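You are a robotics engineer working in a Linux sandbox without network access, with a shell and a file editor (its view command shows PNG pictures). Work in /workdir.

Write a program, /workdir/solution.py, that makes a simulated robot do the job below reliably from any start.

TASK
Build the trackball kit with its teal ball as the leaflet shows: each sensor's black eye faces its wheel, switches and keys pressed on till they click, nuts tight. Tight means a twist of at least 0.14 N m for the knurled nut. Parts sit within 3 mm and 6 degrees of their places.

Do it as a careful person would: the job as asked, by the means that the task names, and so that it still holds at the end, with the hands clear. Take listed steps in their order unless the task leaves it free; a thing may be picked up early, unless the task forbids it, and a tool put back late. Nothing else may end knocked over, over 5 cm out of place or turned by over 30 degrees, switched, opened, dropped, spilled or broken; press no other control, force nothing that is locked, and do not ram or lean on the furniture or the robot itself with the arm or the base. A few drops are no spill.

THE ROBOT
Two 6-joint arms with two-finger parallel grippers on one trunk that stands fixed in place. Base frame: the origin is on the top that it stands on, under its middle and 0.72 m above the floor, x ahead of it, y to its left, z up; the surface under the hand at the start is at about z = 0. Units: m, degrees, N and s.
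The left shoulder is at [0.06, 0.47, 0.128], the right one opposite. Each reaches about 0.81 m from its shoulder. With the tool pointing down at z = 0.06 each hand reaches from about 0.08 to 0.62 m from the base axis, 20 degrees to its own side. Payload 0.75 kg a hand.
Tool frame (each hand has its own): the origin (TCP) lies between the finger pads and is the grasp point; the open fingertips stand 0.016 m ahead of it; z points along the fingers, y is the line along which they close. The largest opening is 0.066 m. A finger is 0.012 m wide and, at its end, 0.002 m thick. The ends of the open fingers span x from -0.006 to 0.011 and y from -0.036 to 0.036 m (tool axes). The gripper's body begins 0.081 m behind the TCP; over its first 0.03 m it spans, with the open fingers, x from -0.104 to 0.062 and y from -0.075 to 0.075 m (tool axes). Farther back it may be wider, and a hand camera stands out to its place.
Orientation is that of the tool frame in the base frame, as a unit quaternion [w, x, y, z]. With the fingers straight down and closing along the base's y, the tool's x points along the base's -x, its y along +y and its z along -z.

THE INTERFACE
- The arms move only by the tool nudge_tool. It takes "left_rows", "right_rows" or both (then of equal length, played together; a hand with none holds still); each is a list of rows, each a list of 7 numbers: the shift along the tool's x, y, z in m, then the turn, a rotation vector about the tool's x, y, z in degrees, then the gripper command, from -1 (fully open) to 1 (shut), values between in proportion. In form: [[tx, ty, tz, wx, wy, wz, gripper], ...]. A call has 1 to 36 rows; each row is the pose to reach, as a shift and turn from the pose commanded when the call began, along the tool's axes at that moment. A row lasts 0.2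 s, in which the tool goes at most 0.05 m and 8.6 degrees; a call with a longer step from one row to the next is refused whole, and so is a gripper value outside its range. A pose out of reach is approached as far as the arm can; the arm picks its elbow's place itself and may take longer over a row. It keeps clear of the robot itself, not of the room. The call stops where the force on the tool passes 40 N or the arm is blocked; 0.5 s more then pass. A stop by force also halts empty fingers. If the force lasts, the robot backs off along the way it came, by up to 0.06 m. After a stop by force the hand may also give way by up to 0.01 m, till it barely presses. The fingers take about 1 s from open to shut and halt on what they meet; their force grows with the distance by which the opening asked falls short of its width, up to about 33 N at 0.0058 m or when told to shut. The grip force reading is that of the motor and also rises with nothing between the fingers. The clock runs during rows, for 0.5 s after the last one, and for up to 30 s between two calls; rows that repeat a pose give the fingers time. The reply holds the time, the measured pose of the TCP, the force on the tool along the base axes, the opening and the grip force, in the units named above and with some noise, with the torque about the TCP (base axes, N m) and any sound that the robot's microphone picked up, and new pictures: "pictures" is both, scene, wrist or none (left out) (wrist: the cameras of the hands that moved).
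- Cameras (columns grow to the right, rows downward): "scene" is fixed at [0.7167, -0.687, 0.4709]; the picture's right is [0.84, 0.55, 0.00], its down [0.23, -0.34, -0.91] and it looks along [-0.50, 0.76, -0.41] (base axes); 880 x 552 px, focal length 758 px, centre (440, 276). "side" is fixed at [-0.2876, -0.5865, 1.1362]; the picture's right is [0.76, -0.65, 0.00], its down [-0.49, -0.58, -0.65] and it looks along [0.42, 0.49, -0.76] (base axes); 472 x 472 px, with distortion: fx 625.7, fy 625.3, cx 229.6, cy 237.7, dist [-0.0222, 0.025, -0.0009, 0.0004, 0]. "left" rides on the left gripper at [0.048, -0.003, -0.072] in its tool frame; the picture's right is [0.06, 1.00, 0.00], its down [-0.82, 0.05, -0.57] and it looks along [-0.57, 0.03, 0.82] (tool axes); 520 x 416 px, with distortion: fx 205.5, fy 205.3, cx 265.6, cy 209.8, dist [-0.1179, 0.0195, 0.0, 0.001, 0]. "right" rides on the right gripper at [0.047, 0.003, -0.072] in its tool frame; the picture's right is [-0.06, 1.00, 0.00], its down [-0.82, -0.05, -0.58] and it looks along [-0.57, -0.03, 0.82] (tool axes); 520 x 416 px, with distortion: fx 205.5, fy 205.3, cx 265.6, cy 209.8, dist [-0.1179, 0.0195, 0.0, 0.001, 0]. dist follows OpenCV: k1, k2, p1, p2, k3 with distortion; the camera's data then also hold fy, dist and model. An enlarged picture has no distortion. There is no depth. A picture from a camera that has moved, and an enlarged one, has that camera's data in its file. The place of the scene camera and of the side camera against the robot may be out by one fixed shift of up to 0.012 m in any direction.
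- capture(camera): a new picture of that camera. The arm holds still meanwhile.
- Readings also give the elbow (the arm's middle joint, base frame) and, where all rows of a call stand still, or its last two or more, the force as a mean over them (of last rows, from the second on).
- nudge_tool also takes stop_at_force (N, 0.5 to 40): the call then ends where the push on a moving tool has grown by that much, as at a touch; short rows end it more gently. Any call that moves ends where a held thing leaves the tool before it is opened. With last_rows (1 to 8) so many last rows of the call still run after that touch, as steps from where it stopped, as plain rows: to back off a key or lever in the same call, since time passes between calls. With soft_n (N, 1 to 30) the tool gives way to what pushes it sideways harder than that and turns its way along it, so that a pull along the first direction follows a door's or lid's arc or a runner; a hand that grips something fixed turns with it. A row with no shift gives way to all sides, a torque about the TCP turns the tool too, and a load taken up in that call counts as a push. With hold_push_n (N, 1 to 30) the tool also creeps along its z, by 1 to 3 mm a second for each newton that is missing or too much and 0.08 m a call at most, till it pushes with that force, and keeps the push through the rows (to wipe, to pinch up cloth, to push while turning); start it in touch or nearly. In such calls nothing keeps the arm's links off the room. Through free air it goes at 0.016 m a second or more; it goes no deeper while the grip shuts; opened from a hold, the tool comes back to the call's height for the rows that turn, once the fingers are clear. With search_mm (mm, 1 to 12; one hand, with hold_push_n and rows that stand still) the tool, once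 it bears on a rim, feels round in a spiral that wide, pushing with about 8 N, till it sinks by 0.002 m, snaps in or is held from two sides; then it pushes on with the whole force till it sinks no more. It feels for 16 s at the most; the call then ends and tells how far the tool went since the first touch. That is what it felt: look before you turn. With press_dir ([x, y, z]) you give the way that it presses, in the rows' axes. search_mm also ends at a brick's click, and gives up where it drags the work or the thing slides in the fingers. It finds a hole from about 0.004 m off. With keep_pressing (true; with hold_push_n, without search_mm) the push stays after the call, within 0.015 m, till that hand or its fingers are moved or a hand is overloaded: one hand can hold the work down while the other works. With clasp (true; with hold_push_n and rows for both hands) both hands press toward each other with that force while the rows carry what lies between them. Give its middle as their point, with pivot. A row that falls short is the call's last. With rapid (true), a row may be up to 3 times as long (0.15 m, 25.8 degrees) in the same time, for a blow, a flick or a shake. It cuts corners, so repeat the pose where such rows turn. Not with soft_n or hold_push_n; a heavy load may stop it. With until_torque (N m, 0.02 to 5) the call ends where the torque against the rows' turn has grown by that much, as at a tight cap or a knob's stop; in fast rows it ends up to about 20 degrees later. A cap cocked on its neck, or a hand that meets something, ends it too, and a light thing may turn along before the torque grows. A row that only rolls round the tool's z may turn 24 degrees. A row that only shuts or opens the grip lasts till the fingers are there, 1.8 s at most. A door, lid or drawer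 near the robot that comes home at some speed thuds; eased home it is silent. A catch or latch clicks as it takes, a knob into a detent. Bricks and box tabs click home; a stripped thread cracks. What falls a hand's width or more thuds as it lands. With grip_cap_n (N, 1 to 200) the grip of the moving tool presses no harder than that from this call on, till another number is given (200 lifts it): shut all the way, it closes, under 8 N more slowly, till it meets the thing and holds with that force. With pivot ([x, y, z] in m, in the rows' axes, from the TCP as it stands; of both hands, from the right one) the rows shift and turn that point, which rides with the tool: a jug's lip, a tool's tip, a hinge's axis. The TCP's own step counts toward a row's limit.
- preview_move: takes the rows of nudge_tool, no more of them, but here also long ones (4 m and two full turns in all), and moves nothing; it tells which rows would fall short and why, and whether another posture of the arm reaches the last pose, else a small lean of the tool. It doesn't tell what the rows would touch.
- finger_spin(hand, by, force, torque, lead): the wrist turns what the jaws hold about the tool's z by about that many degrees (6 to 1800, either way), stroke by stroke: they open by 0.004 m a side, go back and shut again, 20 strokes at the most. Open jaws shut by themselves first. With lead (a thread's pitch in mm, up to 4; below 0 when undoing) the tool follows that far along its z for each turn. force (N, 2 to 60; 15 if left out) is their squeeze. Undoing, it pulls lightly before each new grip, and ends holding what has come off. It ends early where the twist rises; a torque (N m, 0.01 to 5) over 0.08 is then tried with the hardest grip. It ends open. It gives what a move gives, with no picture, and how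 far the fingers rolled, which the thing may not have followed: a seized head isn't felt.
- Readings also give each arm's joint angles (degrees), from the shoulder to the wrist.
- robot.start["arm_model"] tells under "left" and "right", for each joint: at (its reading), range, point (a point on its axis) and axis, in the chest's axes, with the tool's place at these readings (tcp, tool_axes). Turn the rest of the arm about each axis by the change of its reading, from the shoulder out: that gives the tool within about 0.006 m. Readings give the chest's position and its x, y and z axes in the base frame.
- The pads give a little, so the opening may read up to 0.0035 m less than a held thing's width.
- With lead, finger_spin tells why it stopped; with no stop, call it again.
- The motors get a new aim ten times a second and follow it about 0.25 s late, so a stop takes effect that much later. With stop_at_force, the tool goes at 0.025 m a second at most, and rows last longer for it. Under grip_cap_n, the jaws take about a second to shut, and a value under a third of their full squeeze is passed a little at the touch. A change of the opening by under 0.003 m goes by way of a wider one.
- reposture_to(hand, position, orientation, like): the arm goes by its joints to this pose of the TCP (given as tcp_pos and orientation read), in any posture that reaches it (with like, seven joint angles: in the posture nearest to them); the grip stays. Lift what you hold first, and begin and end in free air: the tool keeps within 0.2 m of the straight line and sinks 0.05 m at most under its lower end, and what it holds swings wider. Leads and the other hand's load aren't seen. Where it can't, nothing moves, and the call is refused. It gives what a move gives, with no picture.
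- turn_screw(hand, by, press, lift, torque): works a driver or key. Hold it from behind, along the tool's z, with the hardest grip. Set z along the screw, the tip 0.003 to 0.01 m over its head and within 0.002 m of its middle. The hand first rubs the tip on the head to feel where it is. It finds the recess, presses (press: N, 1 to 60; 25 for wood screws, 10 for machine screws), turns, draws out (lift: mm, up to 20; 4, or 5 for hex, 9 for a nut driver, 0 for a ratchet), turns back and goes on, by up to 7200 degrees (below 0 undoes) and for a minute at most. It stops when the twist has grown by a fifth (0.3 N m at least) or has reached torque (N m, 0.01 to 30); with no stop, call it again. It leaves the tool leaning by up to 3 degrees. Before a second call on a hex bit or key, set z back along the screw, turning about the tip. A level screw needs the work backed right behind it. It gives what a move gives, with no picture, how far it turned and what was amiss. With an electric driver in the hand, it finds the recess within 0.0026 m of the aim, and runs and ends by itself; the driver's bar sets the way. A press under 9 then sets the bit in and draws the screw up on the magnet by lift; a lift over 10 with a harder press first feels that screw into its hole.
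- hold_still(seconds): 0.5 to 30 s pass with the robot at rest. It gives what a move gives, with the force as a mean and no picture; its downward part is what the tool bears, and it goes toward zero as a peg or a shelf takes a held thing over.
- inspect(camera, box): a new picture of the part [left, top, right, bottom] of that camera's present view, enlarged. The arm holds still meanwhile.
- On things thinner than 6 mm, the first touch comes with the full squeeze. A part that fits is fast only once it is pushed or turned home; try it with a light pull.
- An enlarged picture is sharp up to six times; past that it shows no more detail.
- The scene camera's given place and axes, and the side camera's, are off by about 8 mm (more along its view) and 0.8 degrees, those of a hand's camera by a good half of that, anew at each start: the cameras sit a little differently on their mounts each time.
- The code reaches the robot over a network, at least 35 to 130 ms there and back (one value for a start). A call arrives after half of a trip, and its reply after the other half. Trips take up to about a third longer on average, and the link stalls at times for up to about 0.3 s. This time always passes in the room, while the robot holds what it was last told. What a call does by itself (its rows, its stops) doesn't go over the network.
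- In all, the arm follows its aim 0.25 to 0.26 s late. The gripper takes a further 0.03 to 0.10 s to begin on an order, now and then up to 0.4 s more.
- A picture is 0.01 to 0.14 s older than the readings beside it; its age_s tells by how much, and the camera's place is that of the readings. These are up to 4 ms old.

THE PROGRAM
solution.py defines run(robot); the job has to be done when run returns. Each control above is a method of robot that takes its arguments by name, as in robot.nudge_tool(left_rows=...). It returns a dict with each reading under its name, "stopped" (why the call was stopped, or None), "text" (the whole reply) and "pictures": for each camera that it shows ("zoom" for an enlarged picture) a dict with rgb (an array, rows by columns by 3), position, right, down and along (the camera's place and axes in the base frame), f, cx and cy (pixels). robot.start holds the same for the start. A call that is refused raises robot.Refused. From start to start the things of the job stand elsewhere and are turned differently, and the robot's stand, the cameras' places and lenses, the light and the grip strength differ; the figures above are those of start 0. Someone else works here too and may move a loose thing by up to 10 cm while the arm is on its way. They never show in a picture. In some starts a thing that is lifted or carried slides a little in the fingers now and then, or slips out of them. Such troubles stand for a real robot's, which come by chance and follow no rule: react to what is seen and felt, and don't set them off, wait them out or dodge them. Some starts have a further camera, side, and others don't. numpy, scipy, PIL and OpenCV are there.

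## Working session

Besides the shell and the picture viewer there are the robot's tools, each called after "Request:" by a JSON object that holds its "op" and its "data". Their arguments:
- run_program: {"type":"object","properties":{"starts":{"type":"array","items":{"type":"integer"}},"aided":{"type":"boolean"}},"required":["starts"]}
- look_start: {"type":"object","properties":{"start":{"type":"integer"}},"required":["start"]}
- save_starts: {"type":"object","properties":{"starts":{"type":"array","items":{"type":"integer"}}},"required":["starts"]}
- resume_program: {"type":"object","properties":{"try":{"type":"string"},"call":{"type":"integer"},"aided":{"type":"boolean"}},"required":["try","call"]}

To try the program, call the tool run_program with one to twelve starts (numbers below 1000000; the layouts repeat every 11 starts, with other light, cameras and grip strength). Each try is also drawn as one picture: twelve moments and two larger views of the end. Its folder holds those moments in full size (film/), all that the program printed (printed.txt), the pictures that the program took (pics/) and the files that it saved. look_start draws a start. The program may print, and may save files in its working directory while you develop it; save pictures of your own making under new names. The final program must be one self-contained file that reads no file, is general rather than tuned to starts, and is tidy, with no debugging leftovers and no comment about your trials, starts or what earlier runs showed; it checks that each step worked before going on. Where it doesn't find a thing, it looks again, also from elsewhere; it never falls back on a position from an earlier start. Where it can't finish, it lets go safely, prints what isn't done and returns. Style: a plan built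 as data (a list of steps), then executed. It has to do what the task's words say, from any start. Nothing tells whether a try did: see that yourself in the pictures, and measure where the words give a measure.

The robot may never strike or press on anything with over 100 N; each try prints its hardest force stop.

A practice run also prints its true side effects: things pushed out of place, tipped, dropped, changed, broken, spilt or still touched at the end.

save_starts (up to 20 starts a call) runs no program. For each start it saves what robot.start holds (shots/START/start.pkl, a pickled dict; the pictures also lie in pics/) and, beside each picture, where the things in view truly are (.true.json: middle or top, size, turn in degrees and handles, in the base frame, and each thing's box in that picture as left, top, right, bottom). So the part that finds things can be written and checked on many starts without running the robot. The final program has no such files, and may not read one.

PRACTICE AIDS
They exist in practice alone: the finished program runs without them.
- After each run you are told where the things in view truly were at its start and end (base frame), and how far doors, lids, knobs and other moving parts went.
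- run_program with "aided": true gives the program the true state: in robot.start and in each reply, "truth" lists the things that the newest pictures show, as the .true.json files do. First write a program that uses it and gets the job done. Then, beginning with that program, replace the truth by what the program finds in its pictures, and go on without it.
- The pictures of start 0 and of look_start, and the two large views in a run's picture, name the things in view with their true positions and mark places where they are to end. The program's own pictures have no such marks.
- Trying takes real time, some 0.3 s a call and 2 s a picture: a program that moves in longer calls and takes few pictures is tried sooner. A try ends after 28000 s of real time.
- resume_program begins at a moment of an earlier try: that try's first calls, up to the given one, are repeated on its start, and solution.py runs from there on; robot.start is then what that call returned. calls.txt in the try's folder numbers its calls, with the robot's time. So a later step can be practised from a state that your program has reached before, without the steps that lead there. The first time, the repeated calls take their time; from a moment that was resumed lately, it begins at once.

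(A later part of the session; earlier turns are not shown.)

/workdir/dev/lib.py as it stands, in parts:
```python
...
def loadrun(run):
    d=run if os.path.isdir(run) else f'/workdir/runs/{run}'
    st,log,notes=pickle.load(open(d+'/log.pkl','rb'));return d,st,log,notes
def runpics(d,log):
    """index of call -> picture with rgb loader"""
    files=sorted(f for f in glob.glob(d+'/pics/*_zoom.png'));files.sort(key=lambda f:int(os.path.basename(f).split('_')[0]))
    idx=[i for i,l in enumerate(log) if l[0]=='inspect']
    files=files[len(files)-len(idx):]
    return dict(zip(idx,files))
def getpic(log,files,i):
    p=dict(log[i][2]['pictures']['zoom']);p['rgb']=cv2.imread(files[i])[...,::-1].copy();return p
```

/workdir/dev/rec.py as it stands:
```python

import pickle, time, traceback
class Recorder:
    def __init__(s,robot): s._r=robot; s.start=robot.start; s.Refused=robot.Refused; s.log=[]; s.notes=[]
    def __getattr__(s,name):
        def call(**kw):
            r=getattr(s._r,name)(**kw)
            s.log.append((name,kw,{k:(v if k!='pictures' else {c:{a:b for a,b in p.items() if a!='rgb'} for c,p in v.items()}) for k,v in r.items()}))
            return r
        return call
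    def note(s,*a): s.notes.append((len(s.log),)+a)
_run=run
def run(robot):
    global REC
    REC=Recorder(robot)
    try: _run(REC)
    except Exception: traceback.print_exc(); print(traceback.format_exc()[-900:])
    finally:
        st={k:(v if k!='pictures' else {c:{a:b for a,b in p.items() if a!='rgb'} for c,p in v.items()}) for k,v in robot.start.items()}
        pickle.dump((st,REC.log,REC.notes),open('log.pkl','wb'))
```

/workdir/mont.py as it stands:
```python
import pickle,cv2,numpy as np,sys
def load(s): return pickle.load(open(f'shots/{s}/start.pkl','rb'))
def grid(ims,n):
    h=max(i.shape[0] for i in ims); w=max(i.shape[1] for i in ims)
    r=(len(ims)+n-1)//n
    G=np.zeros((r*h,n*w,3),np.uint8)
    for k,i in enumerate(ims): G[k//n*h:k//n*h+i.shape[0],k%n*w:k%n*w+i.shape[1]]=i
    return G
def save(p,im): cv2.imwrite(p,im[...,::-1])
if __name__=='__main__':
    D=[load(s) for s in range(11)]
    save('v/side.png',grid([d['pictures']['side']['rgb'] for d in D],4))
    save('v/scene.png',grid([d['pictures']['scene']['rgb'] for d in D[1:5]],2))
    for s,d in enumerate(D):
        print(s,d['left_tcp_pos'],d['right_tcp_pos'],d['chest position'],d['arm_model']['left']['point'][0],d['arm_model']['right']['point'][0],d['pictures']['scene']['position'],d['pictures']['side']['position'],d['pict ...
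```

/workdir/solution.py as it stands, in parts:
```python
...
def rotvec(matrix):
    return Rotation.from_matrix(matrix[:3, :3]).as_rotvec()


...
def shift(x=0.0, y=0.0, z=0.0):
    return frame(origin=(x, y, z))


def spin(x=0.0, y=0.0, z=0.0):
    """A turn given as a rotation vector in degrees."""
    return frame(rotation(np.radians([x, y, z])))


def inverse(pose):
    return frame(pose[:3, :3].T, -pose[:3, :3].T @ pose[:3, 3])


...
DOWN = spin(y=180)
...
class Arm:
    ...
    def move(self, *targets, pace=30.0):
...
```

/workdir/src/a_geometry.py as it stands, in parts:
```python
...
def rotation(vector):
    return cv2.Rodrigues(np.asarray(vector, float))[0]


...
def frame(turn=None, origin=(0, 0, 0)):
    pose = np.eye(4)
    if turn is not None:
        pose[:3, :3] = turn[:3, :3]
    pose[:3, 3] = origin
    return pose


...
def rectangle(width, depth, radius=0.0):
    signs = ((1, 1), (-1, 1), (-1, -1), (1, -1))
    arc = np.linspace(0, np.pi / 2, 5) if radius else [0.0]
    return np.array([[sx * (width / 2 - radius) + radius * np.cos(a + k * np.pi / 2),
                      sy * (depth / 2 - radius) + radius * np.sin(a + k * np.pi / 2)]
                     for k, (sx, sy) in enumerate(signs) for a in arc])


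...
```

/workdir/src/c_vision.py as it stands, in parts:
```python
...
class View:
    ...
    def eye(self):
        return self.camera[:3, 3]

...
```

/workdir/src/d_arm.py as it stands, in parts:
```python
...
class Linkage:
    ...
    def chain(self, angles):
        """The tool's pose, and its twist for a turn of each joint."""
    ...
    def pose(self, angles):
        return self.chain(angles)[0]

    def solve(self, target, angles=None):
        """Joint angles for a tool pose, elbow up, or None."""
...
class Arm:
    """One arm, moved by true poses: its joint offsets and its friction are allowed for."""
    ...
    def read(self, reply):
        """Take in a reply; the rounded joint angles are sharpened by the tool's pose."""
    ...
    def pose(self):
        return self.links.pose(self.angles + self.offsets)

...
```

View /workdir/v/a.png

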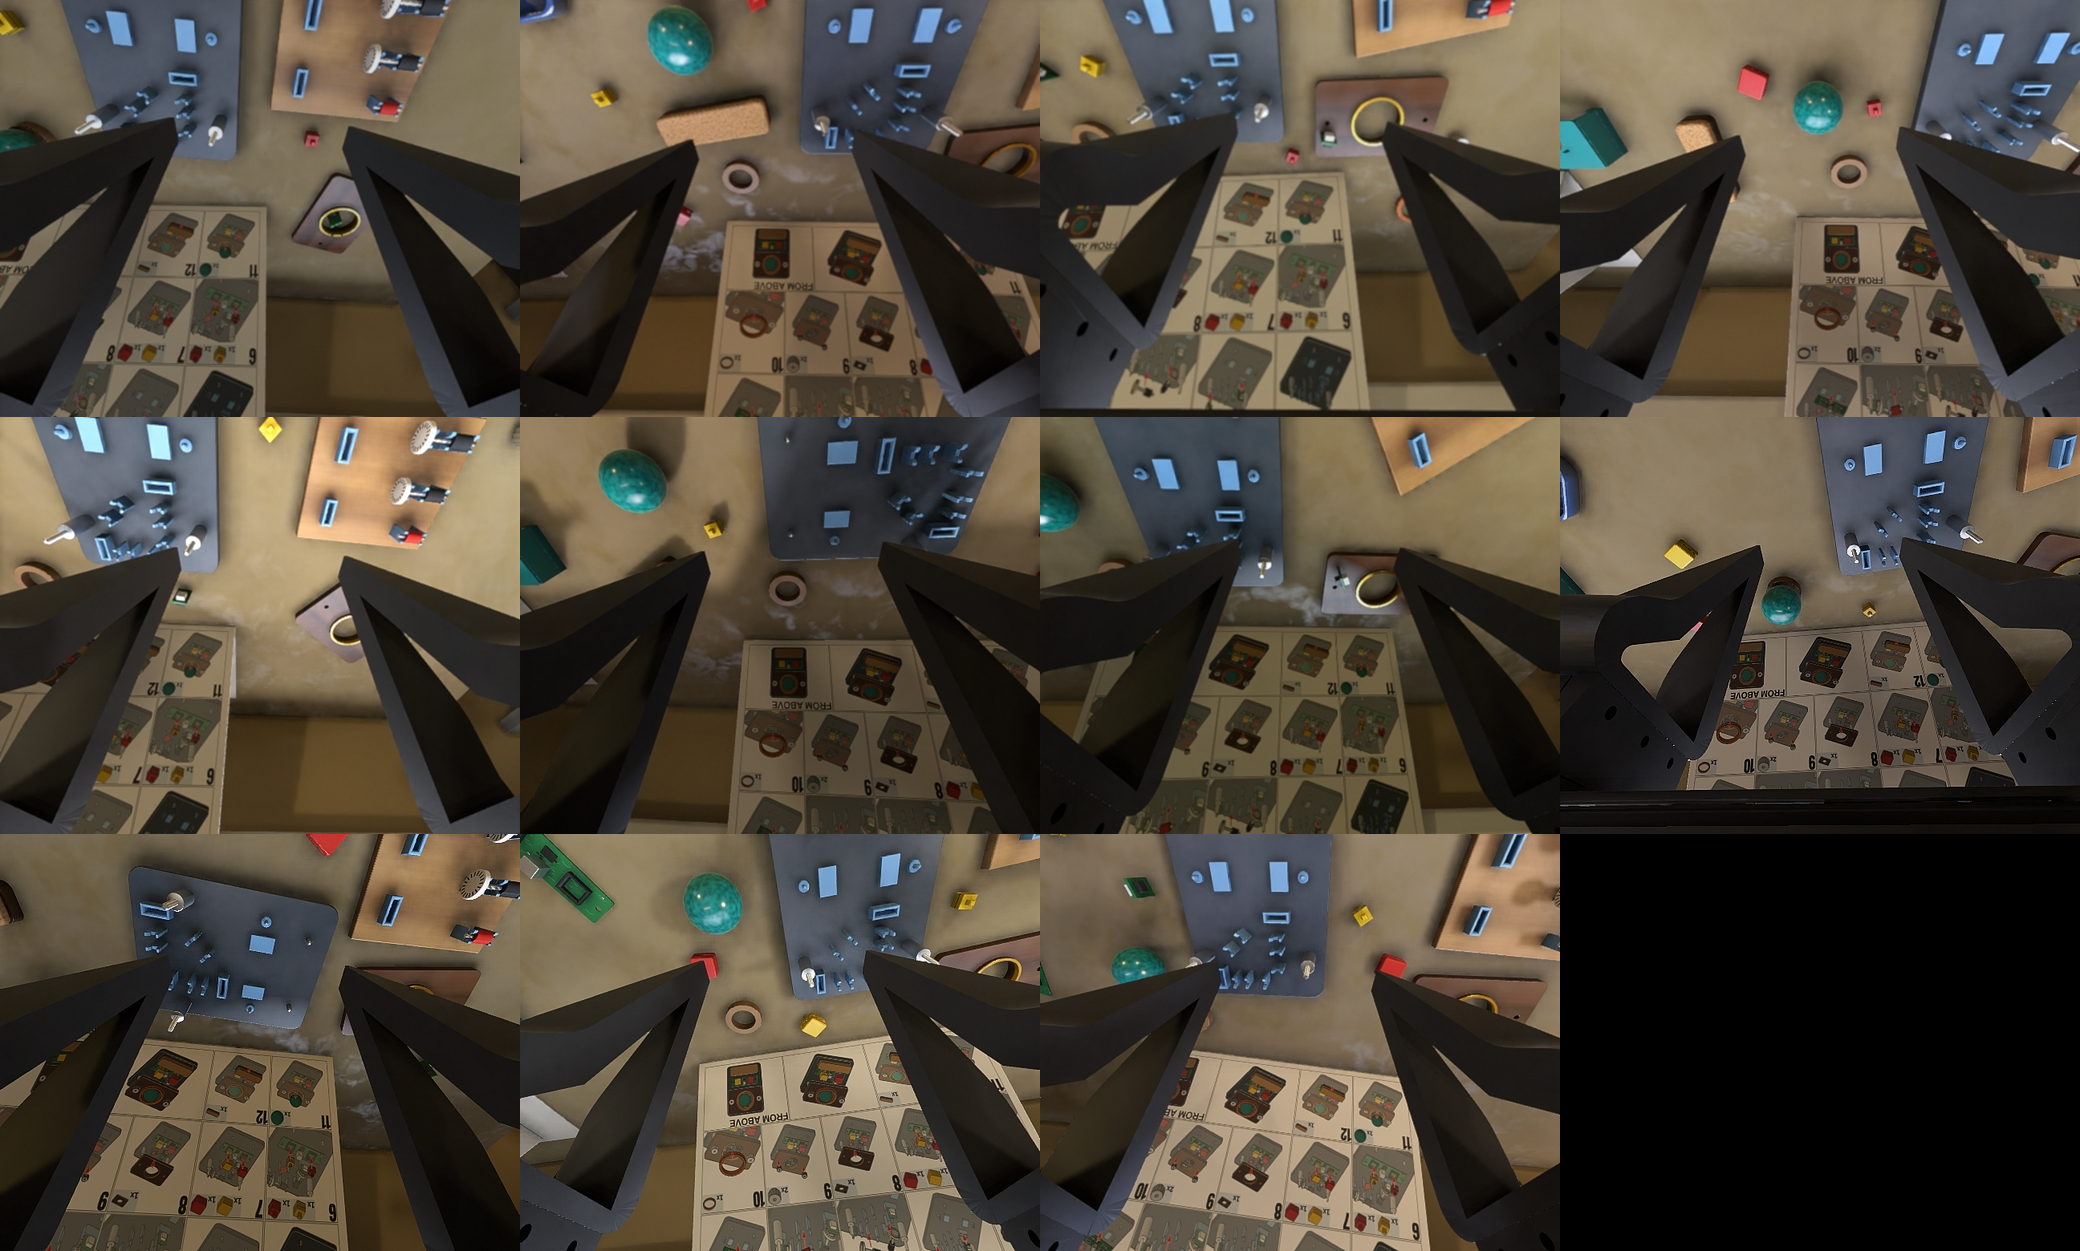

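View /workdir/v/b.png

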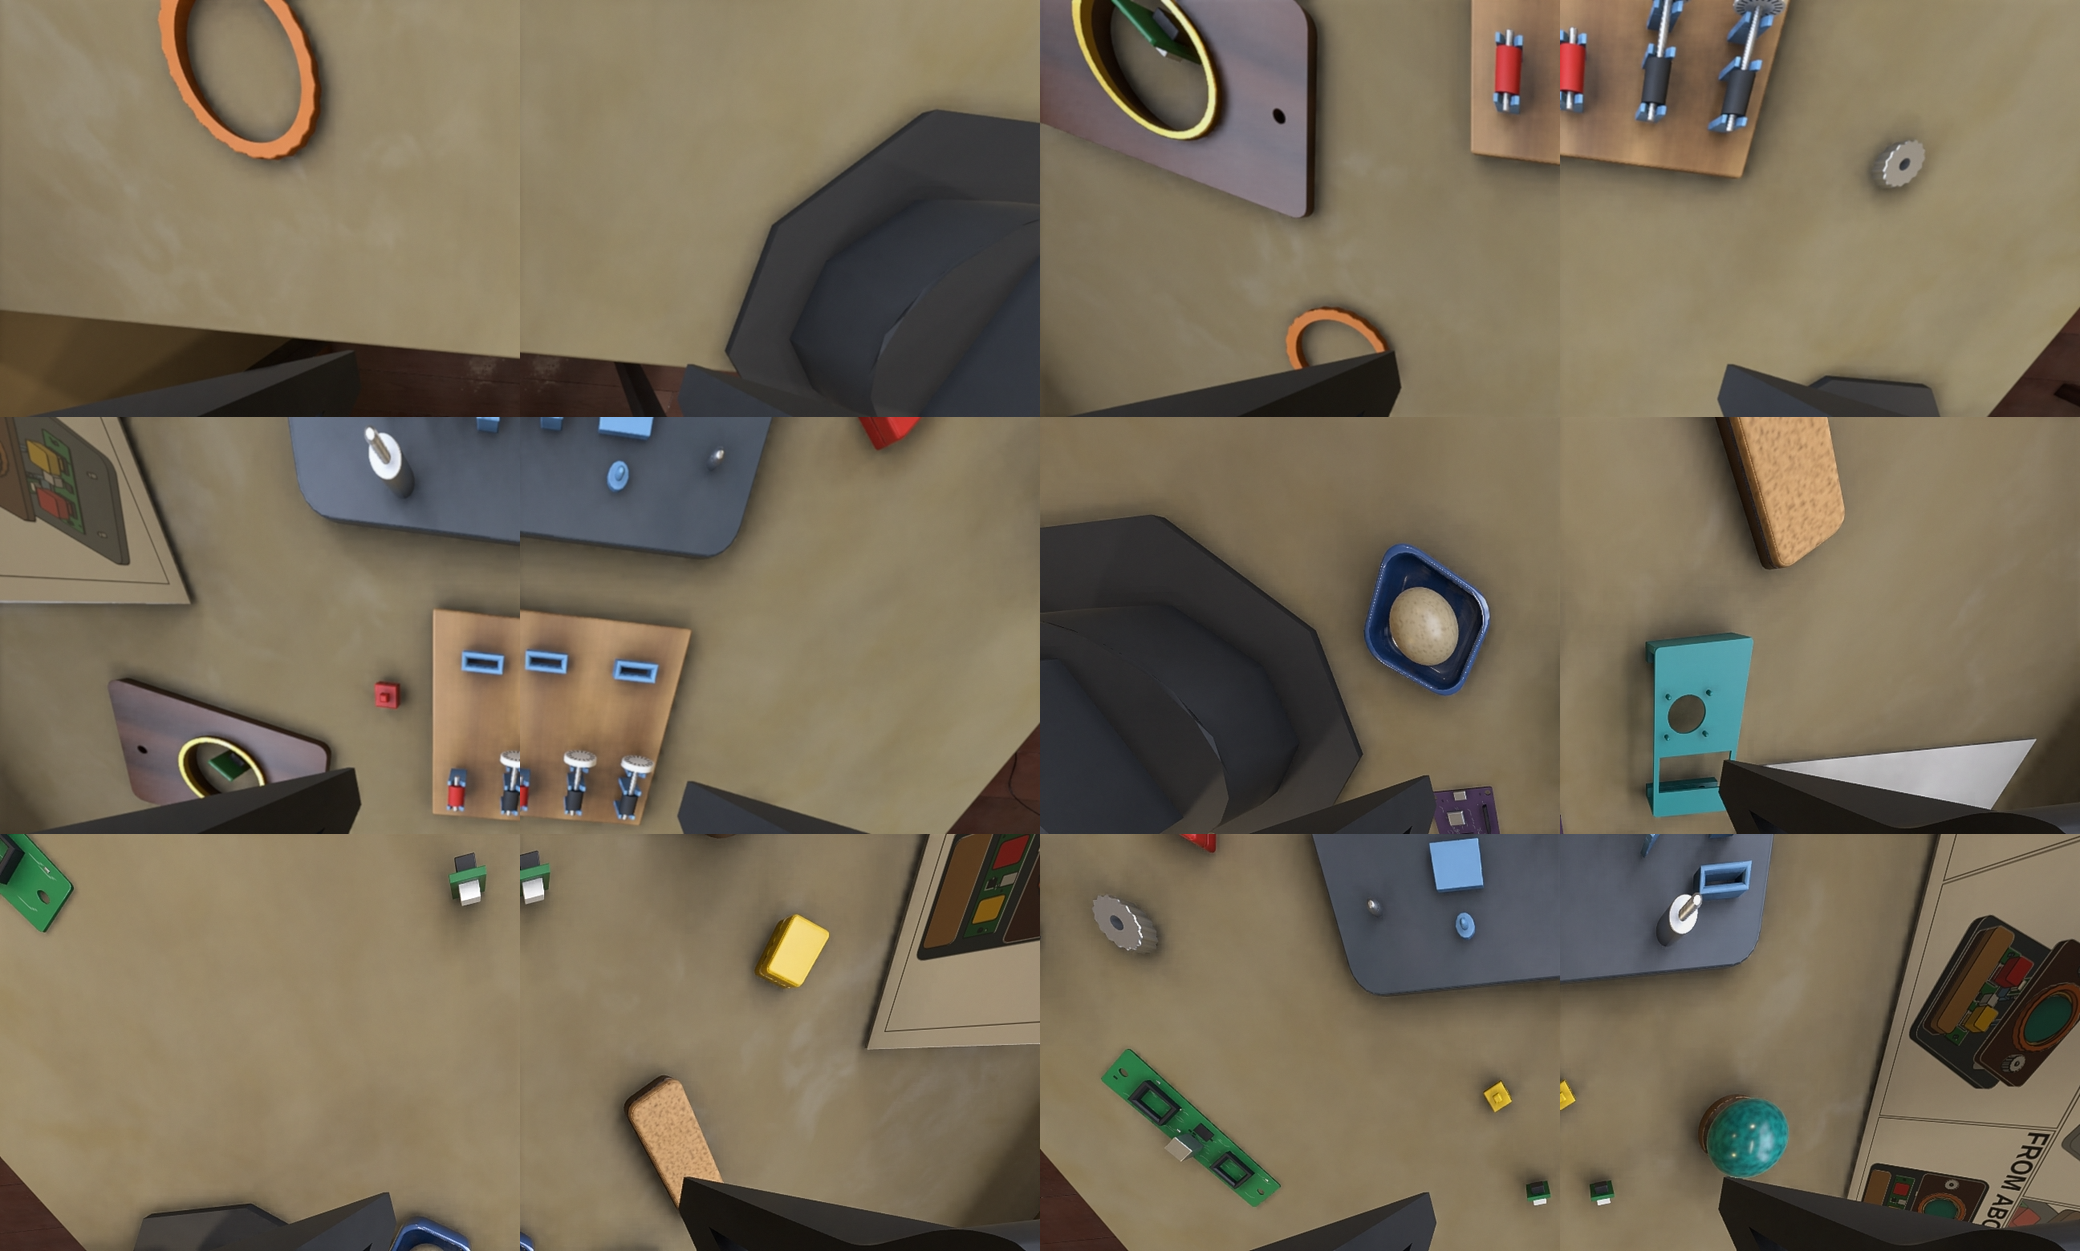

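```bash
cd /workdir && cat > dev/t2.py <<'EOF'
from lib import *
ims=[];E=[[],[]]
for s in range(100,111):
    d,st,log,notes=loadrun(f'011_start{s}');F=runpics(d,log)
    n=[x for x in notes if x[1]=='fine']
    for i,x in enumerate(n):
        E[i%2].append(x[3]*[1,1,1,57.3,57.3,57.3])
        if s==100 and i<10: print(x[2],E[i%2][-1],'want',np.degrees(x[7]-x[4]),'lead',np.degrees(x[5]),'err',np.degrees(x[6]-x[7]))
    if s in(100,101): ims+=[getpic(log,F,x[0]-1)['rgb'] for x in notes if x[1]=='hand']
for e in E: print(np.sqrt(np.mean(np.square(e),0)),np.mean(e,0),np.abs(e).max(0))
save('v/a.png',grid([cv2.resize(i,None,fx=.7,fy=.7,interpolation=cv2.INTER_AREA) for i in ims],4))
print(ims[0].shape)
EOF
python dev/t2.py
```

```text
left [-1.46 -0.93  0.46 -0.2  -0.08 -0.33] want [-0.59 -0.16  0.08  0.44  0.18 -0.21] lead [-0.28 -0.55  0.42 -0.15 -0.08 -0.35] err [ 0.23 -0.23  0.17  0.1  -0.14 -0.13]
left [ 1.08  0.94 -1.42  0.11  0.18  0.27] want [-0.23  0.23 -0.17 -0.1   0.14  0.13] lead [-0.28 -0.55  0.42  0.15  0.08 -0.35] err [-0.27  0.25 -0.    0.03 -0.04 -0.02]
left [ 0.58  0.34  1.28 -0.33 -0.07  0.31] want [ 1.17 -0.29  0.01 -1.11  0.31  1.39] lead [-0.28  0.55 -0.42 -0.15  0.08  0.35] err [-0.23 -0.22 -0.01  0.2  -0.05  0.01]
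left [ 0.35  0.06 -0.14  0.32 -0.28 -0.13] want [ 0.23  0.22  0.01 -0.2   0.05 -0.01] lead [ 0.28 -0.55  0.05 -0.15  0.08  0.35] err [ 0.21  0.05 -0.03 -0.45 -0.02  0.23]
left [-0.62 -0.23 -0.02 -0.11  0.36  0.24] want [ 0.11  0.37  0.23  0.32 -0.49 -0.83] lead [ 0.28  0.55  0.08 -0.15  0.06 -0.28] err [-0.1   0.07 -0.07  0.35  0.2   0.02]
left [-0.25  0.57 -0.25  0.07  0.09  0.08] want [ 0.1  -0.07  0.07 -0.35 -0.2  -0.02] lead [ 0.28  0.55  0.42  0.15 -0.08 -0.35] err [-0.05 -0.02  0.07  0.01  0.06  0.02]
left [-0.78 -1.36  0.47 -0.03 -0.39 -0.07] want [-0.44  0.02 -0.47  0.9   0.52  0.67] lead [ 0.28 -0.46  0.36 -0.15 -0.08 -0.11] err [ 0.42 -0.16  0.09 -0.25 -0.24  0.43]
left [ 0.7  -0.08  1.15 -0.27 -0.08 -0.14] want [-0.42  0.16 -0.09  0.25  0.24 -0.43] lead [-0.28  0.27 -0.42  0.15  0.08  0.35] err [-0.16 -0.12 -0.1   0.15 -0.02 -0.36]
left [0.73 0.94 0.28 0.14 0.33 0.33] want [ 1.27 -0.26  0.68 -0.53 -0.7   0.68] lead [-0.28  0.55 -0.39  0.15  0.08 -0.35] err [-0.29  0.17 -0.25  0.14  0.42 -0.01]
left [-0.6   0.77  0.19 -0.08 -0.2   0.03] want [ 0.29 -0.17  0.25 -0.14 -0.42  0.01] lead [ 0.28 -0.55  0.42 -0.15 -0.08  0.35] err [ 0.03 -0.31  0.32 -0.09 -0.21  0.08]
[1.03 0.8  2.12 0.28 0.21 0.23] [ 0.02  0.01 -0.38 -0.02  0.04 -0.01] [3.42 2.42 5.47 0.77 0.53 0.58]
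[0.73 0.68 1.2  0.2  0.18 0.22] [-0.01 -0.05  0.11 -0.02 -0.03  0.  ] [2.13 2.08 4.86 0.75 0.43 0.59]
(552, 880, 3)
```

View /workdir/v/a.png

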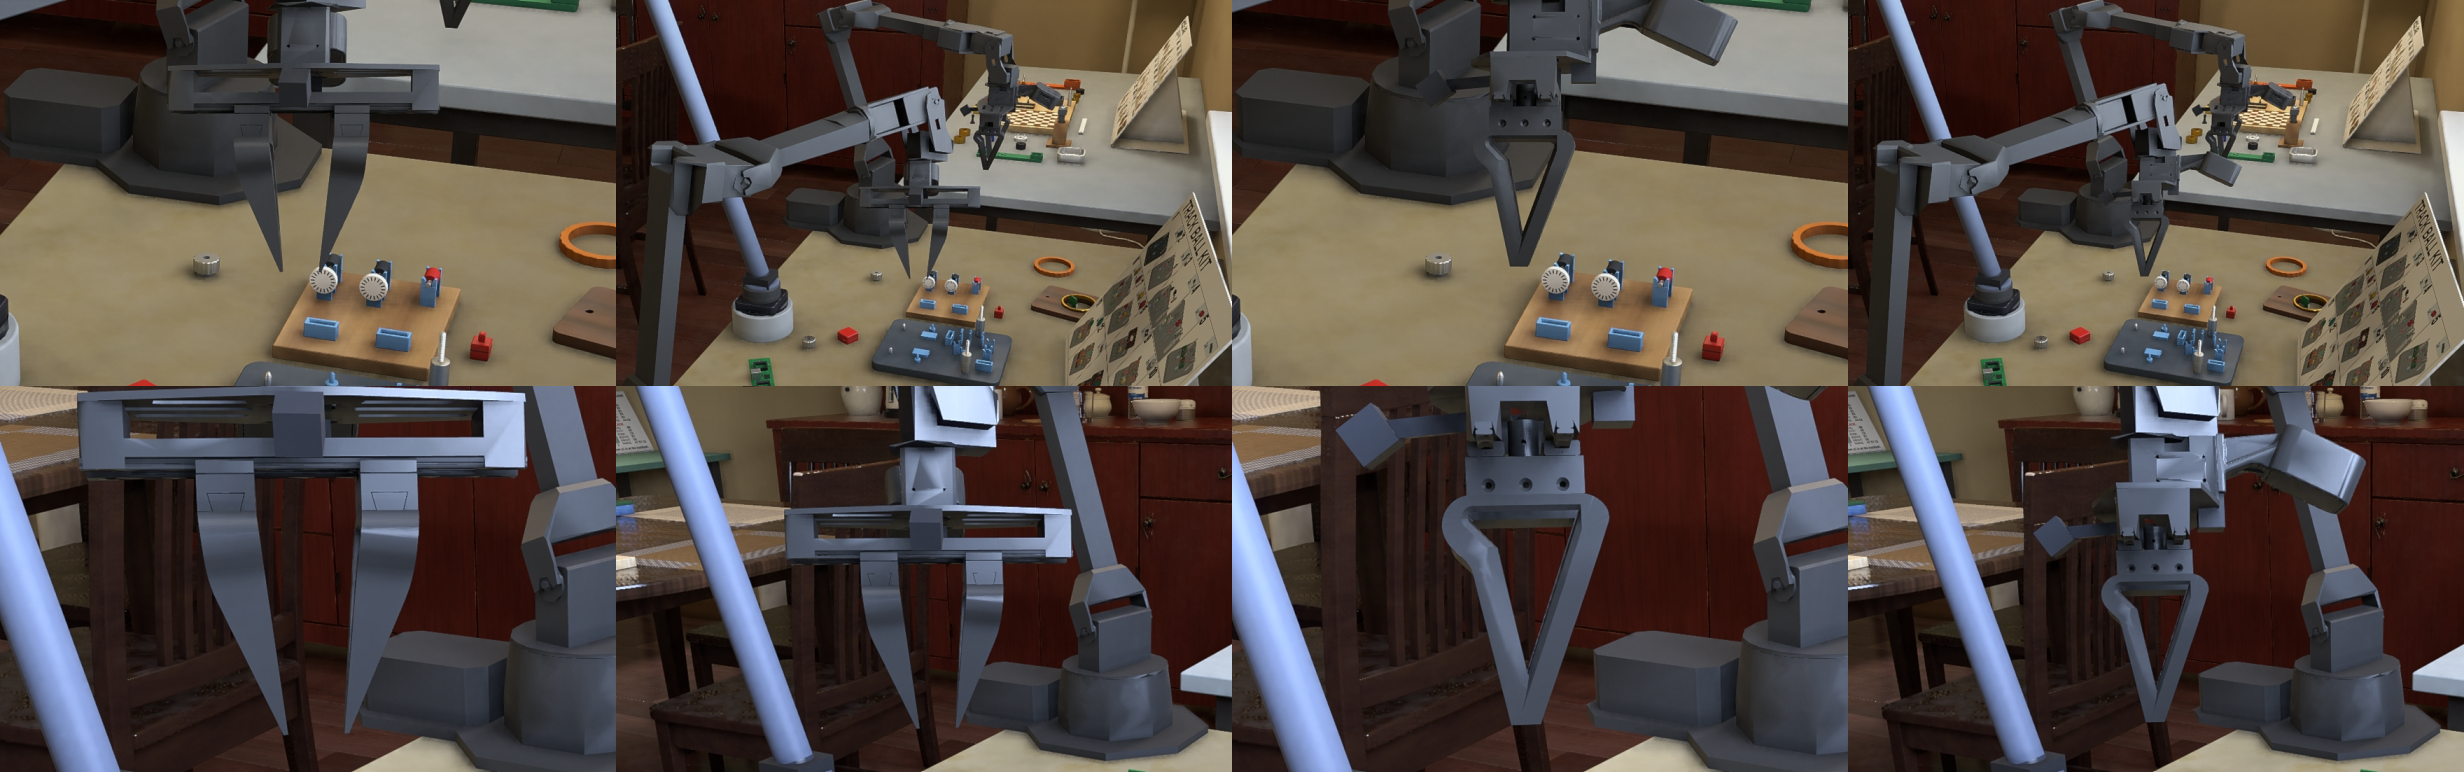

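```bash
cd /workdir && cat > dev/t3.py <<'EOF'
from lib import *
from scipy.optimize import least_squares
class R: pass
KP=np.array([43,265,227,10,37,10.])
def series(run,h):
    d,st,log,notes=loadrun(run);r=R();r.start=st;a=Arm(r,h);q0=a.angles.copy();out=[];M=np.eye(4)
    for name,kw,rep in log:
        if name=='nudge_tool' and h+'_rows' in kw:
            row=kw[h+'_rows'][-1];M=M@frame(rotation(np.radians(row[3:6])),1000*np.array(row[:3]));a.read(rep)
            J=a.links.chain(a.angles)[1];F=rep.get(h+'_mean force',rep[h+'_force'])
            tau=-(J[:3].T@np.array(F)/1000+J[3:].T@np.array(rep[h+'_ft_torque']))
            out.append((M.copy(),a.angles.copy(),tau,kw[h+'_rows']))
    return a,q0,out
if __name__=='__main__':
  for run in ('011_start100','011_start101'):
    a,q0,out=series(run,'left')
    def lead(x): return np.array([a.links.solve(a.links.pose(q0+x)@M,q)-q for M,q,t,_ in out])
    T=np.array([o[2] for o in out])
    s=least_squares(lambda x:(lead(x)-T/KP).ravel()*57,np.zeros(6),diff_step=None,x_scale=.01,jac=lambda x:np.array([(lead(x+e*.004)-lead(x)).ravel()*57/.004 for e in np.eye(6)]).T,max_nfev=5)
    L=np.degrees(lead(s.x));print(np.degrees(s.x))
    for j in range(6):
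        c=np.polyfit(np.degrees(T[:,j]/KP[j]),L[:,j],1);print(j,c,np.std(np.polyval(c,np.degrees(T[:,j]/KP[j]))-L[:,j]).round(3),np.std(L[:,j]).round(3))
    if run.endswith('0'):
      for l,t,o in zip(L,T,out): print(len(o[3]),l,np.degrees(t/KP))
EOF
python dev/t3.py
```

```text
[ 0.    0.21 -0.22  0.06  0.24  0.18]
0 [0.57 0.03] 0.227 0.315
1 [-0.59 -0.21] 0.543 0.546
2 [ 0.5  -0.06] 0.255 0.367
3 [0.06 0.16] 0.376 0.379
4 [-0.01  0.19] 0.22 0.222
5 [0.75 0.13] 0.279 0.439
6 [ 0.15 -0.5   0.6  -0.4   0.03  0.23] [ 0.02  0.09  0.6  -0.05  1.64 -0.29]
14 [ 0.23 -0.03 -0.12 -0.77  0.45  1.1 ] [-0.4  -0.02  0.5  -0.79  1.82  0.4 ]
1 [ 0.29 -0.02 -0.14 -0.76  0.45  1.04] [-0.39  0.03  0.48 -0.87  1.49  0.4 ]
6 [ 0.19  0.46 -0.74 -0.42  0.44  0.47] [ 0.23 -0.1  -0.63  0.68 -2.22  0.57]
1 [ 0.19  0.41 -0.66 -0.41  0.44  0.29] [ 0.35 -0.11 -0.61  1.07 -2.01  0.52]
6 [ 0.16  0.09 -0.1   0.24 -0.1   0.53] [ 0.24 -0.05 -0.61  0.41 -2.44  0.39]
1 [ 0.14  0.01  0.09  0.27 -0.18  0.47] [ 0.26 -0.11 -0.57  0.29 -2.14  0.4 ]
1 [ 0.13  0.    0.1   0.26 -0.18  0.47] [ 0.08 -0.08 -0.5  -0.08 -1.91  0.28]
1 [ 0.13  0.01  0.12  0.26 -0.18  0.47] [ 0.47 -0.1  -0.51  0.9  -1.93  0.29]
1 [0.12 0.02 0.1  0.39 0.18 0.46] [ 0.22 -0.03 -0.23  0.39 -0.78  0.39]
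1 [ 0.12 -0.    0.12  0.39  0.16  0.46] [ 0.26 -0.06 -0.29  0.37 -0.98  0.05]
1 [0.12 0.01 0.11 0.45 0.2  0.46] [ 0.22  0.01 -0.16  0.41 -0.74  0.69]
1 [0.12 0.01 0.11 0.45 0.2  0.46] [ 0.39 -0.02 -0.17  0.65 -0.69  0.4 ]
14 [ 0.24  0.27 -0.59  0.42  0.2  -0.53] [ 0.26 -0.29 -0.94 -0.17 -4.32 -0.52]
1 [ 0.13  0.23 -0.54  0.52  0.18 -0.54] [ 0.43 -0.22 -0.78  0.05 -3.7  -0.8 ]
14 [ 0.29 -1.1   0.29  0.59 -0.09 -0.44] [ 1.07 -0.09  0.2   0.95  1.42 -0.74]
1 [ 0.29 -1.07  0.27  0.55 -0.06 -0.35] [ 0.34 -0.11  0.23 -0.14  1.62 -0.63]
13 [ 0.25 -1.25  0.29  0.62 -0.08 -0.5 ] [ 0.03  0.05  0.89  0.42  4.47 -0.3 ]
1 [ 0.24 -1.25  0.29  0.62 -0.09 -0.51] [ 0.25  0.07  0.86  0.78  4.19 -0.47]
24 [-0.43 -0.81  0.23  0.5   0.33  0.35] [-0.36 -0.02  0.74 -0.98  3.74  0.34]
3 [-0.56 -0.81  0.14  0.52  0.22  0.19] [-0.61 -0.03  0.41 -1.44  2.12  0.35]
1 [-0.55 -0.79  0.13  0.55  0.05  0.09] [-0.41 -0.12  0.24 -0.76  1.76  0.8 ]
10 [-0.28 -0.67  0.35  0.16  0.07 -0.24] [-0.27  0.01  0.59 -0.61  2.23 -0.41]
1 [-0.51 -0.44  0.18  0.36  0.36 -0.1 ] [-0.13  0.05  0.63 -0.09  2.51 -0.16]
1 [-0.25  0.4  -0.65  0.02  0.41  0.6 ] [-0.32 -0.16 -0.74 -0.62 -2.2   0.41]
1 [ 0.55 -0.46 -0.2  -0.18  0.46  0.6 ] [ 0.56 -0.06  0.36  1.59  1.58  0.4 ]
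1 [ 0.33  0.58 -0.17  0.27  0.45 -0.04] [-0.31  0.13  0.03 -0.61 -0.48 -0.11]
1 [ 0.44  0.5   0.25  0.23  0.1  -0.13] [ 0.41  0.12  0.14  1.07 -0.09 -0.35]
1 [ 0.49 -0.51  0.15 -0.09  0.05  0.11] [ 0.44 -0.04  0.41  0.79  1.83 -0.11]
1 [-0.49  0.23 -0.71  0.47  0.44  0.14] [-0.55 -0.14 -0.51 -0.33 -1.28  0.69]
1 [-0.33  0.62 -0.61  0.32  0.46 -0.2 ] [ 0.   -0.1  -0.42  0.1  -1.19 -0.34]
1 [ 0.52 -0.65  0.44 -0.12 -0.11  0.5 ] [ 0.46 -0.05  0.47  1.09  1.94  0.28]
1 [ 0.5  -0.34  0.12 -0.03  0.1   0.11] [ 0.48 -0.01  0.61  0.86  2.38  0.17]
1 [-0.27  0.57 -0.76 -0.14  0.51  0.21] [-0.4  -0.13 -0.65 -2.24 -1.98 -0.68]
1 [-0.31 -0.72 -0.37 -0.09  0.07  0.47] [-0.31 -0.32 -0.24 -0.69  0.44  0.46]
1 [ 0.33 -0.51  0.29  0.46  0.19 -0.37] [ 0.39  0.01  0.63  0.97  2.33 -0.39]
1 [ 0.29  0.67 -0.21  0.2   0.36 -0.3 ] [ 0.32  0.04 -0.17  0.73 -0.73 -0.4 ]
10 [ 0.05  0.01 -0.05 -0.48  0.53  1.  ] [-0.55  0.01  0.48 -1.3   1.99  0.52]
[0.01 0.02 0.04 0.05 0.12 0.15]
0 [0.51 0.02] 0.269 0.315
1 [-2.27 -0.25] 0.589 0.65
2 [ 0.68 -0.13] 0.234 0.481
3 [0.16 0.21] 0.361 0.386
4 [-0.04  0.2 ] 0.206 0.227
5 [0.67 0.11] 0.229 0.45
```

```bash
cd /workdir && cat > dev/e6.py <<'EOF'

def run(robot):
    A={h:Arm(robot,h) for h in('left','right')}
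    aim={}
    for h,sg in (('left',1),('right',-1)):
        a=A[h];a.move(shift(400,sg*220,150)@spin(z=-sg*50)@DOWN);aim[h]=a.angles+a.lead
    def send(paths):
        kw={}
        for h in A:
            a=A[h];s=inverse(a.links.pose(aim[h]));rows=[]
            for q in paths[h]:
                d=s@a.links.pose(q);rows.append([*map(float,d[:3,3]/1000),*map(float,np.degrees(rotvec(d))),-1.0])
            kw[h+'_rows']=rows;aim[h]=paths[h][-1]
        r=robot.nudge_tool(**kw)
        for a in A.values(): a.read(r)
    send({h:[A[h].angles.copy()] for h in A})
    E=np.radians(np.eye(6))
    for j,st,n in ((4,.1,7),(3,.12,7),(0,.1,7),(2,.12,7),(1,.14,7),(5,.25,5)):
        q0={h:aim[h].copy() for h in A}
        for k in list(range(1,n+1))+list(range(n-1,-n-1,-1))+list(range(-n+1,n-1)):
            g={h:q0[h]+E[j]*st*k for h in A}
            d=E[1]*.4 if j!=1 else E[2]*.4+E[0]*.2
            send({'left':[g['left'],g['left']],'right':[g['right']+d,g['right']]})
            robot.note('st',j,k*st,{h:np.degrees(A[h].angles-q0[h]) for h in A})
        send({h:[q0[h]] for h in A})
EOF
cat src/*.py dev/e6.py dev/rec.py > solution.py
```

```text
(no output)
```

Request:
{"op": "run_program", "data": {"starts": [100,101], "aided": true}}

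```text
start 100: the program ran to its end; ended at 193 s after 197 calls; force stops 0; side effects: none; picture: runs/012_start100/film.png
truly, at the start (base frame, m): trackball base middle [0.305, 0.0, 0.036], turned -90.0 degrees; slotted roller middle [0.237, 0.209, 0.032], turned -90.0 degrees; slotted roller middle [0.277, 0.209, 0.032], turned -90.0 degrees; idler roller middle [0.317, 0.218, 0.032], turned -90.0 degrees; wheel sensor middle [0.485, 0.217, 0.015], turned 40.0 degrees; wheel sensor middle [0.304, -0.205, 0.015], turned -85.0 degrees; top plate middle [0.495, 0.228, 0.008], turned 165.0 degrees; thumb wheel ring middle [0.438, 0.382, 0.005], turned 137.0 degrees; resin ball middle [0.406, -0.171, 0.033], turned -77.0 degrees; switch board middle [0.058, -0.144, 0.007], turned 117.0 degrees; wrist rest middle [0.4, -0.361, 0.012], turned 120.0 degrees; knurled nut middle [0.093, -0.034, 0.008], turned -136.0 degrees; knurled nut middle [0.129, 0.234, 0.008], turned 99.0 degrees; key switch middle [0.368, 0.16, 0.011], turned 178.0 degrees; key switch middle [0.281, -0.135, 0.011], turned -155.0 degrees; key cap middle [0.146, 0.007, 0.008], turned -122.0 degrees
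truly, at the end (base frame, m): trackball base middle [0.305, 0.0, 0.036], turned -90.0 degrees; slotted roller middle [0.237, 0.209, 0.032], turned -90.0 degrees; slotted roller middle [0.277, 0.209, 0.032], turned -90.0 degrees; idler roller middle [0.317, 0.218, 0.032], turned -90.0 degrees; wheel sensor middle [0.485, 0.217, 0.015], turned 40.0 degrees; wheel sensor middle [0.304, -0.205, 0.015], turned -85.0 degrees; top plate middle [0.495, 0.228, 0.008], turned 165.0 degrees; thumb wheel ring middle [0.438, 0.382, 0.005], turned 137.0 degrees; resin ball middle [0.406, -0.171, 0.033], turned -77.0 degrees; switch board middle [0.058, -0.144, 0.007], turned 117.0 degrees; wrist rest middle [0.4, -0.361, 0.012], turned 120.0 degrees; knurled nut middle [0.093, -0.034, 0.008], turned -136.0 degrees; knurled nut middle [0.129, 0.234, 0.008], turned 99.0 degrees; key switch middle [0.368, 0.16, 0.011], turned 178.0 degrees; key switch middle [0.281, -0.135, 0.011], turned -155.0 degrees; key cap middle [0.146, 0.007, 0.008], turned -122.0 degrees

start 101: the program ran to its end; ended at 208 s after 197 calls; force stops 0; side effects: none; picture: runs/012_start101/film.png
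truly, at the start (base frame, m): trackball base middle [0.295, -0.009, 0.036], turned -93.0 degrees; slotted roller middle [0.237, 0.235, 0.032], turned -83.0 degrees; slotted roller middle [0.276, 0.24, 0.032], turned -83.0 degrees; idler roller middle [0.315, 0.255, 0.032], turned -83.0 degrees; wheel sensor middle [0.32, 0.342, 0.015], turned 125.0 degrees; wheel sensor middle [0.182, 0.286, 0.015], turned 93.0 degrees; top plate middle [0.417, 0.164, 0.008], turned -86.0 degrees; thumb wheel ring middle [0.417, 0.353, 0.005], turned 33.0 degrees; resin ball middle [0.268, -0.189, 0.026], turned -94.0 degrees; switch board middle [0.126, -0.032, 0.007], turned -60.0 degrees; wrist rest middle [0.348, -0.181, 0.012], turned -83.0 degrees; knurled nut middle [0.124, 0.14, 0.008], turned 26.0 degrees; knurled nut middle [0.113, 0.085, 0.008], turned -105.0 degrees; key switch middle [0.241, -0.123, 0.011], turned 108.0 degrees; key switch middle [0.316, -0.295, 0.011], turned 102.0 degrees; key cap middle [0.493, -0.267, 0.008], turned 46.0 degrees
truly, at the end (base frame, m): trackball base middle [0.295, -0.009, 0.036], turned -93.0 degrees; slotted roller middle [0.237, 0.235, 0.032], turned -83.0 degrees; slotted roller middle [0.276, 0.24, 0.032], turned -83.0 degrees; idler roller middle [0.315, 0.255, 0.032], turned -83.0 degrees; wheel sensor middle [0.32, 0.342, 0.015], turned 125.0 degrees; wheel sensor middle [0.182, 0.286, 0.015], turned 93.0 degrees; top plate middle [0.417, 0.164, 0.008], turned -86.0 degrees; thumb wheel ring middle [0.417, 0.353, 0.005], turned 33.0 degrees; resin ball middle [0.268, -0.189, 0.026], turned -94.0 degrees; switch board middle [0.126, -0.032, 0.007], turned -60.0 degrees; wrist rest middle [0.348, -0.181, 0.012], turned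 -83.0 degrees; knurled nut middle [0.124, 0.14, 0.008], turned 26.0 degrees; knurled nut middle [0.113, 0.085, 0.008], turned -105.0 degrees; key switch middle [0.241, -0.123, 0.011], turned 108.0 degrees; key switch middle [0.316, -0.295, 0.011], turned 102.0 degrees; key cap middle [0.493, -0.267, 0.008], turned 46.0 degrees
```

```bash
cd /workdir && cat >> dev/lib.py <<'EOF'
def plot(curves,w=300,h=260,title=''):
    im=np.full((h,w,3),255,np.uint8);P=np.vstack([np.c_[x,y] for x,y in curves]);lo,hi=P.min(0),P.max(0)
    cols=[(220,0,0),(0,150,0),(0,0,255),(200,140,0),(160,0,200),(0,170,190),(0,0,0)]
    for k,(x,y) in enumerate(curves):
        p=(np.c_[x,y]-lo)/np.maximum(hi-lo,1e-9)*[w-20,-(h-35)]+[10,h-10];cv2.polylines(im,[np.int32(p)],False,cols[k%7],1,cv2.LINE_AA)
    cv2.putText(im,f'{title} y {lo[1]:.2f}..{hi[1]:.2f}',(4,14),0,.45,(0,0,0));cv2.rectangle(im,(0,0),(w-1,h-1),(0,0,0));return im
EOF
cat > dev/t4.py <<'EOF'
from lib import *
ims=[]
for run in ('012_start100','012_start101'):
  d,st,log,notes=loadrun(run)
  for h in('left','right'):
    for j in range(6):
        n=[x for x in notes if x[2]==j];t=np.arange(len(n));Q=np.array([x[4][h] for x in n])
        ims.append(plot([(t,Q[:,i]) for i in range(6)]+[(t,[x[3] for x in n])],w=270,h=200,title=f'{h} j{j}'))
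save('v/a.png',grid(ims,6))
EOF
python dev/t4.py
```

```text
(no output)
```

View /workdir/v/a.png

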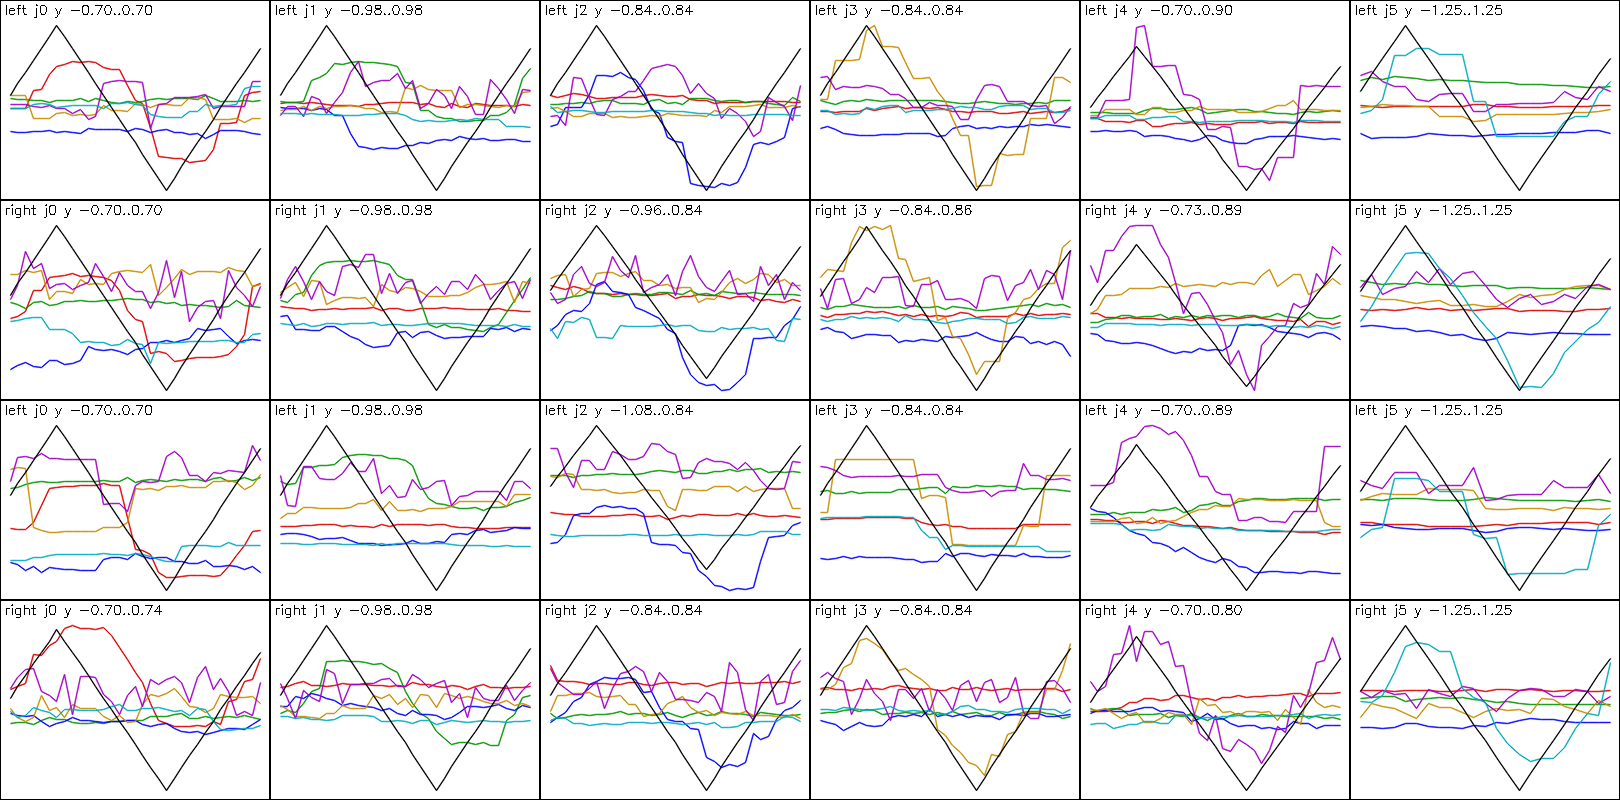

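```bash
cd /workdir && cat > dev/t5.py <<'EOF'
from lib import *
L=pickle.load(open('runs/010_start2/log.pkl','rb'));M=pickle.load(open('runs/010_start8/log.pkl','rb'))
import collections
print(collections.Counter((str(l['tag']),l['box'] is None) for l in L+M))
def z(L,t): return [l['pic']['rgb'] for l in L if t in str(l['tag']) and l['box'] is not None]
c=lambda i:i[30:390,70:450]
save('v/a.png',grid([c(i) for t in('slotted','idler','sensor') for i in z(L,t)[:5]],5))
save('v/b.png',grid([c(i) for t in('key switch','key cap') for i in z(M,t)[:5]]+[cv2.resize(i,(380,305),interpolation=cv2.INTER_AREA) for t in('board','wrist') for i in z(M,t)[:5]],5))
st=load(0)
for h in('left',): print({k:np.round(v,4).tolist() for k,v in st['arm_model'][h].items()})
print(L[0]['truth'][0] if isinstance(L[0]['truth'],list) else L[0]['truth'])
EOF
python dev/t5.py
```

```text
Counter({('fingers', True): 10, ('fingers', False): 10, ('slotted roller', True): 5, ('slotted roller', False): 5, ('idler roller', True): 5, ('idler roller', False): 5, ('wheel sensor', True): 5, ('wheel sensor', False): 5, ('top plate', True): 5, ('top plate', False): 5, ('thumb wheel ring', True): 5, ('thumb wheel ring', False): 5, ('knurled nut', True): 5, ('knurled nut', False): 5, ('resin ball', True): 5, ('resin ball', False): 5, ('switch board', True): 5, ('switch board', False): 5, ('wrist rest', True): 5, ('wrist rest', False): 5, ('key switch', True): 5, ('key switch', False): 5, ('key cap', True): 5, ('key cap', False): 5})Traceback (most recent call last):
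  File "/workdir/dev/t5.py", line 10, in <module>
    for h in('left',): print({k:np.round(v,4).tolist() for k,v in st['arm_model'][h].items()})
                                ~~~~~~~~^^^^^
    return _wrapfunc(a, 'round', decimals=decimals, out=out)
    return _wrapit(obj, method, *args, **kwds)
    result = getattr(arr, method)(*args, **kwds)
numpy._core._exceptions._UFuncOutputCastingError: Cannot cast ufunc 'multiply' output from dtype('float64') to dtype('bool') with casting rule 'same_kind'
```

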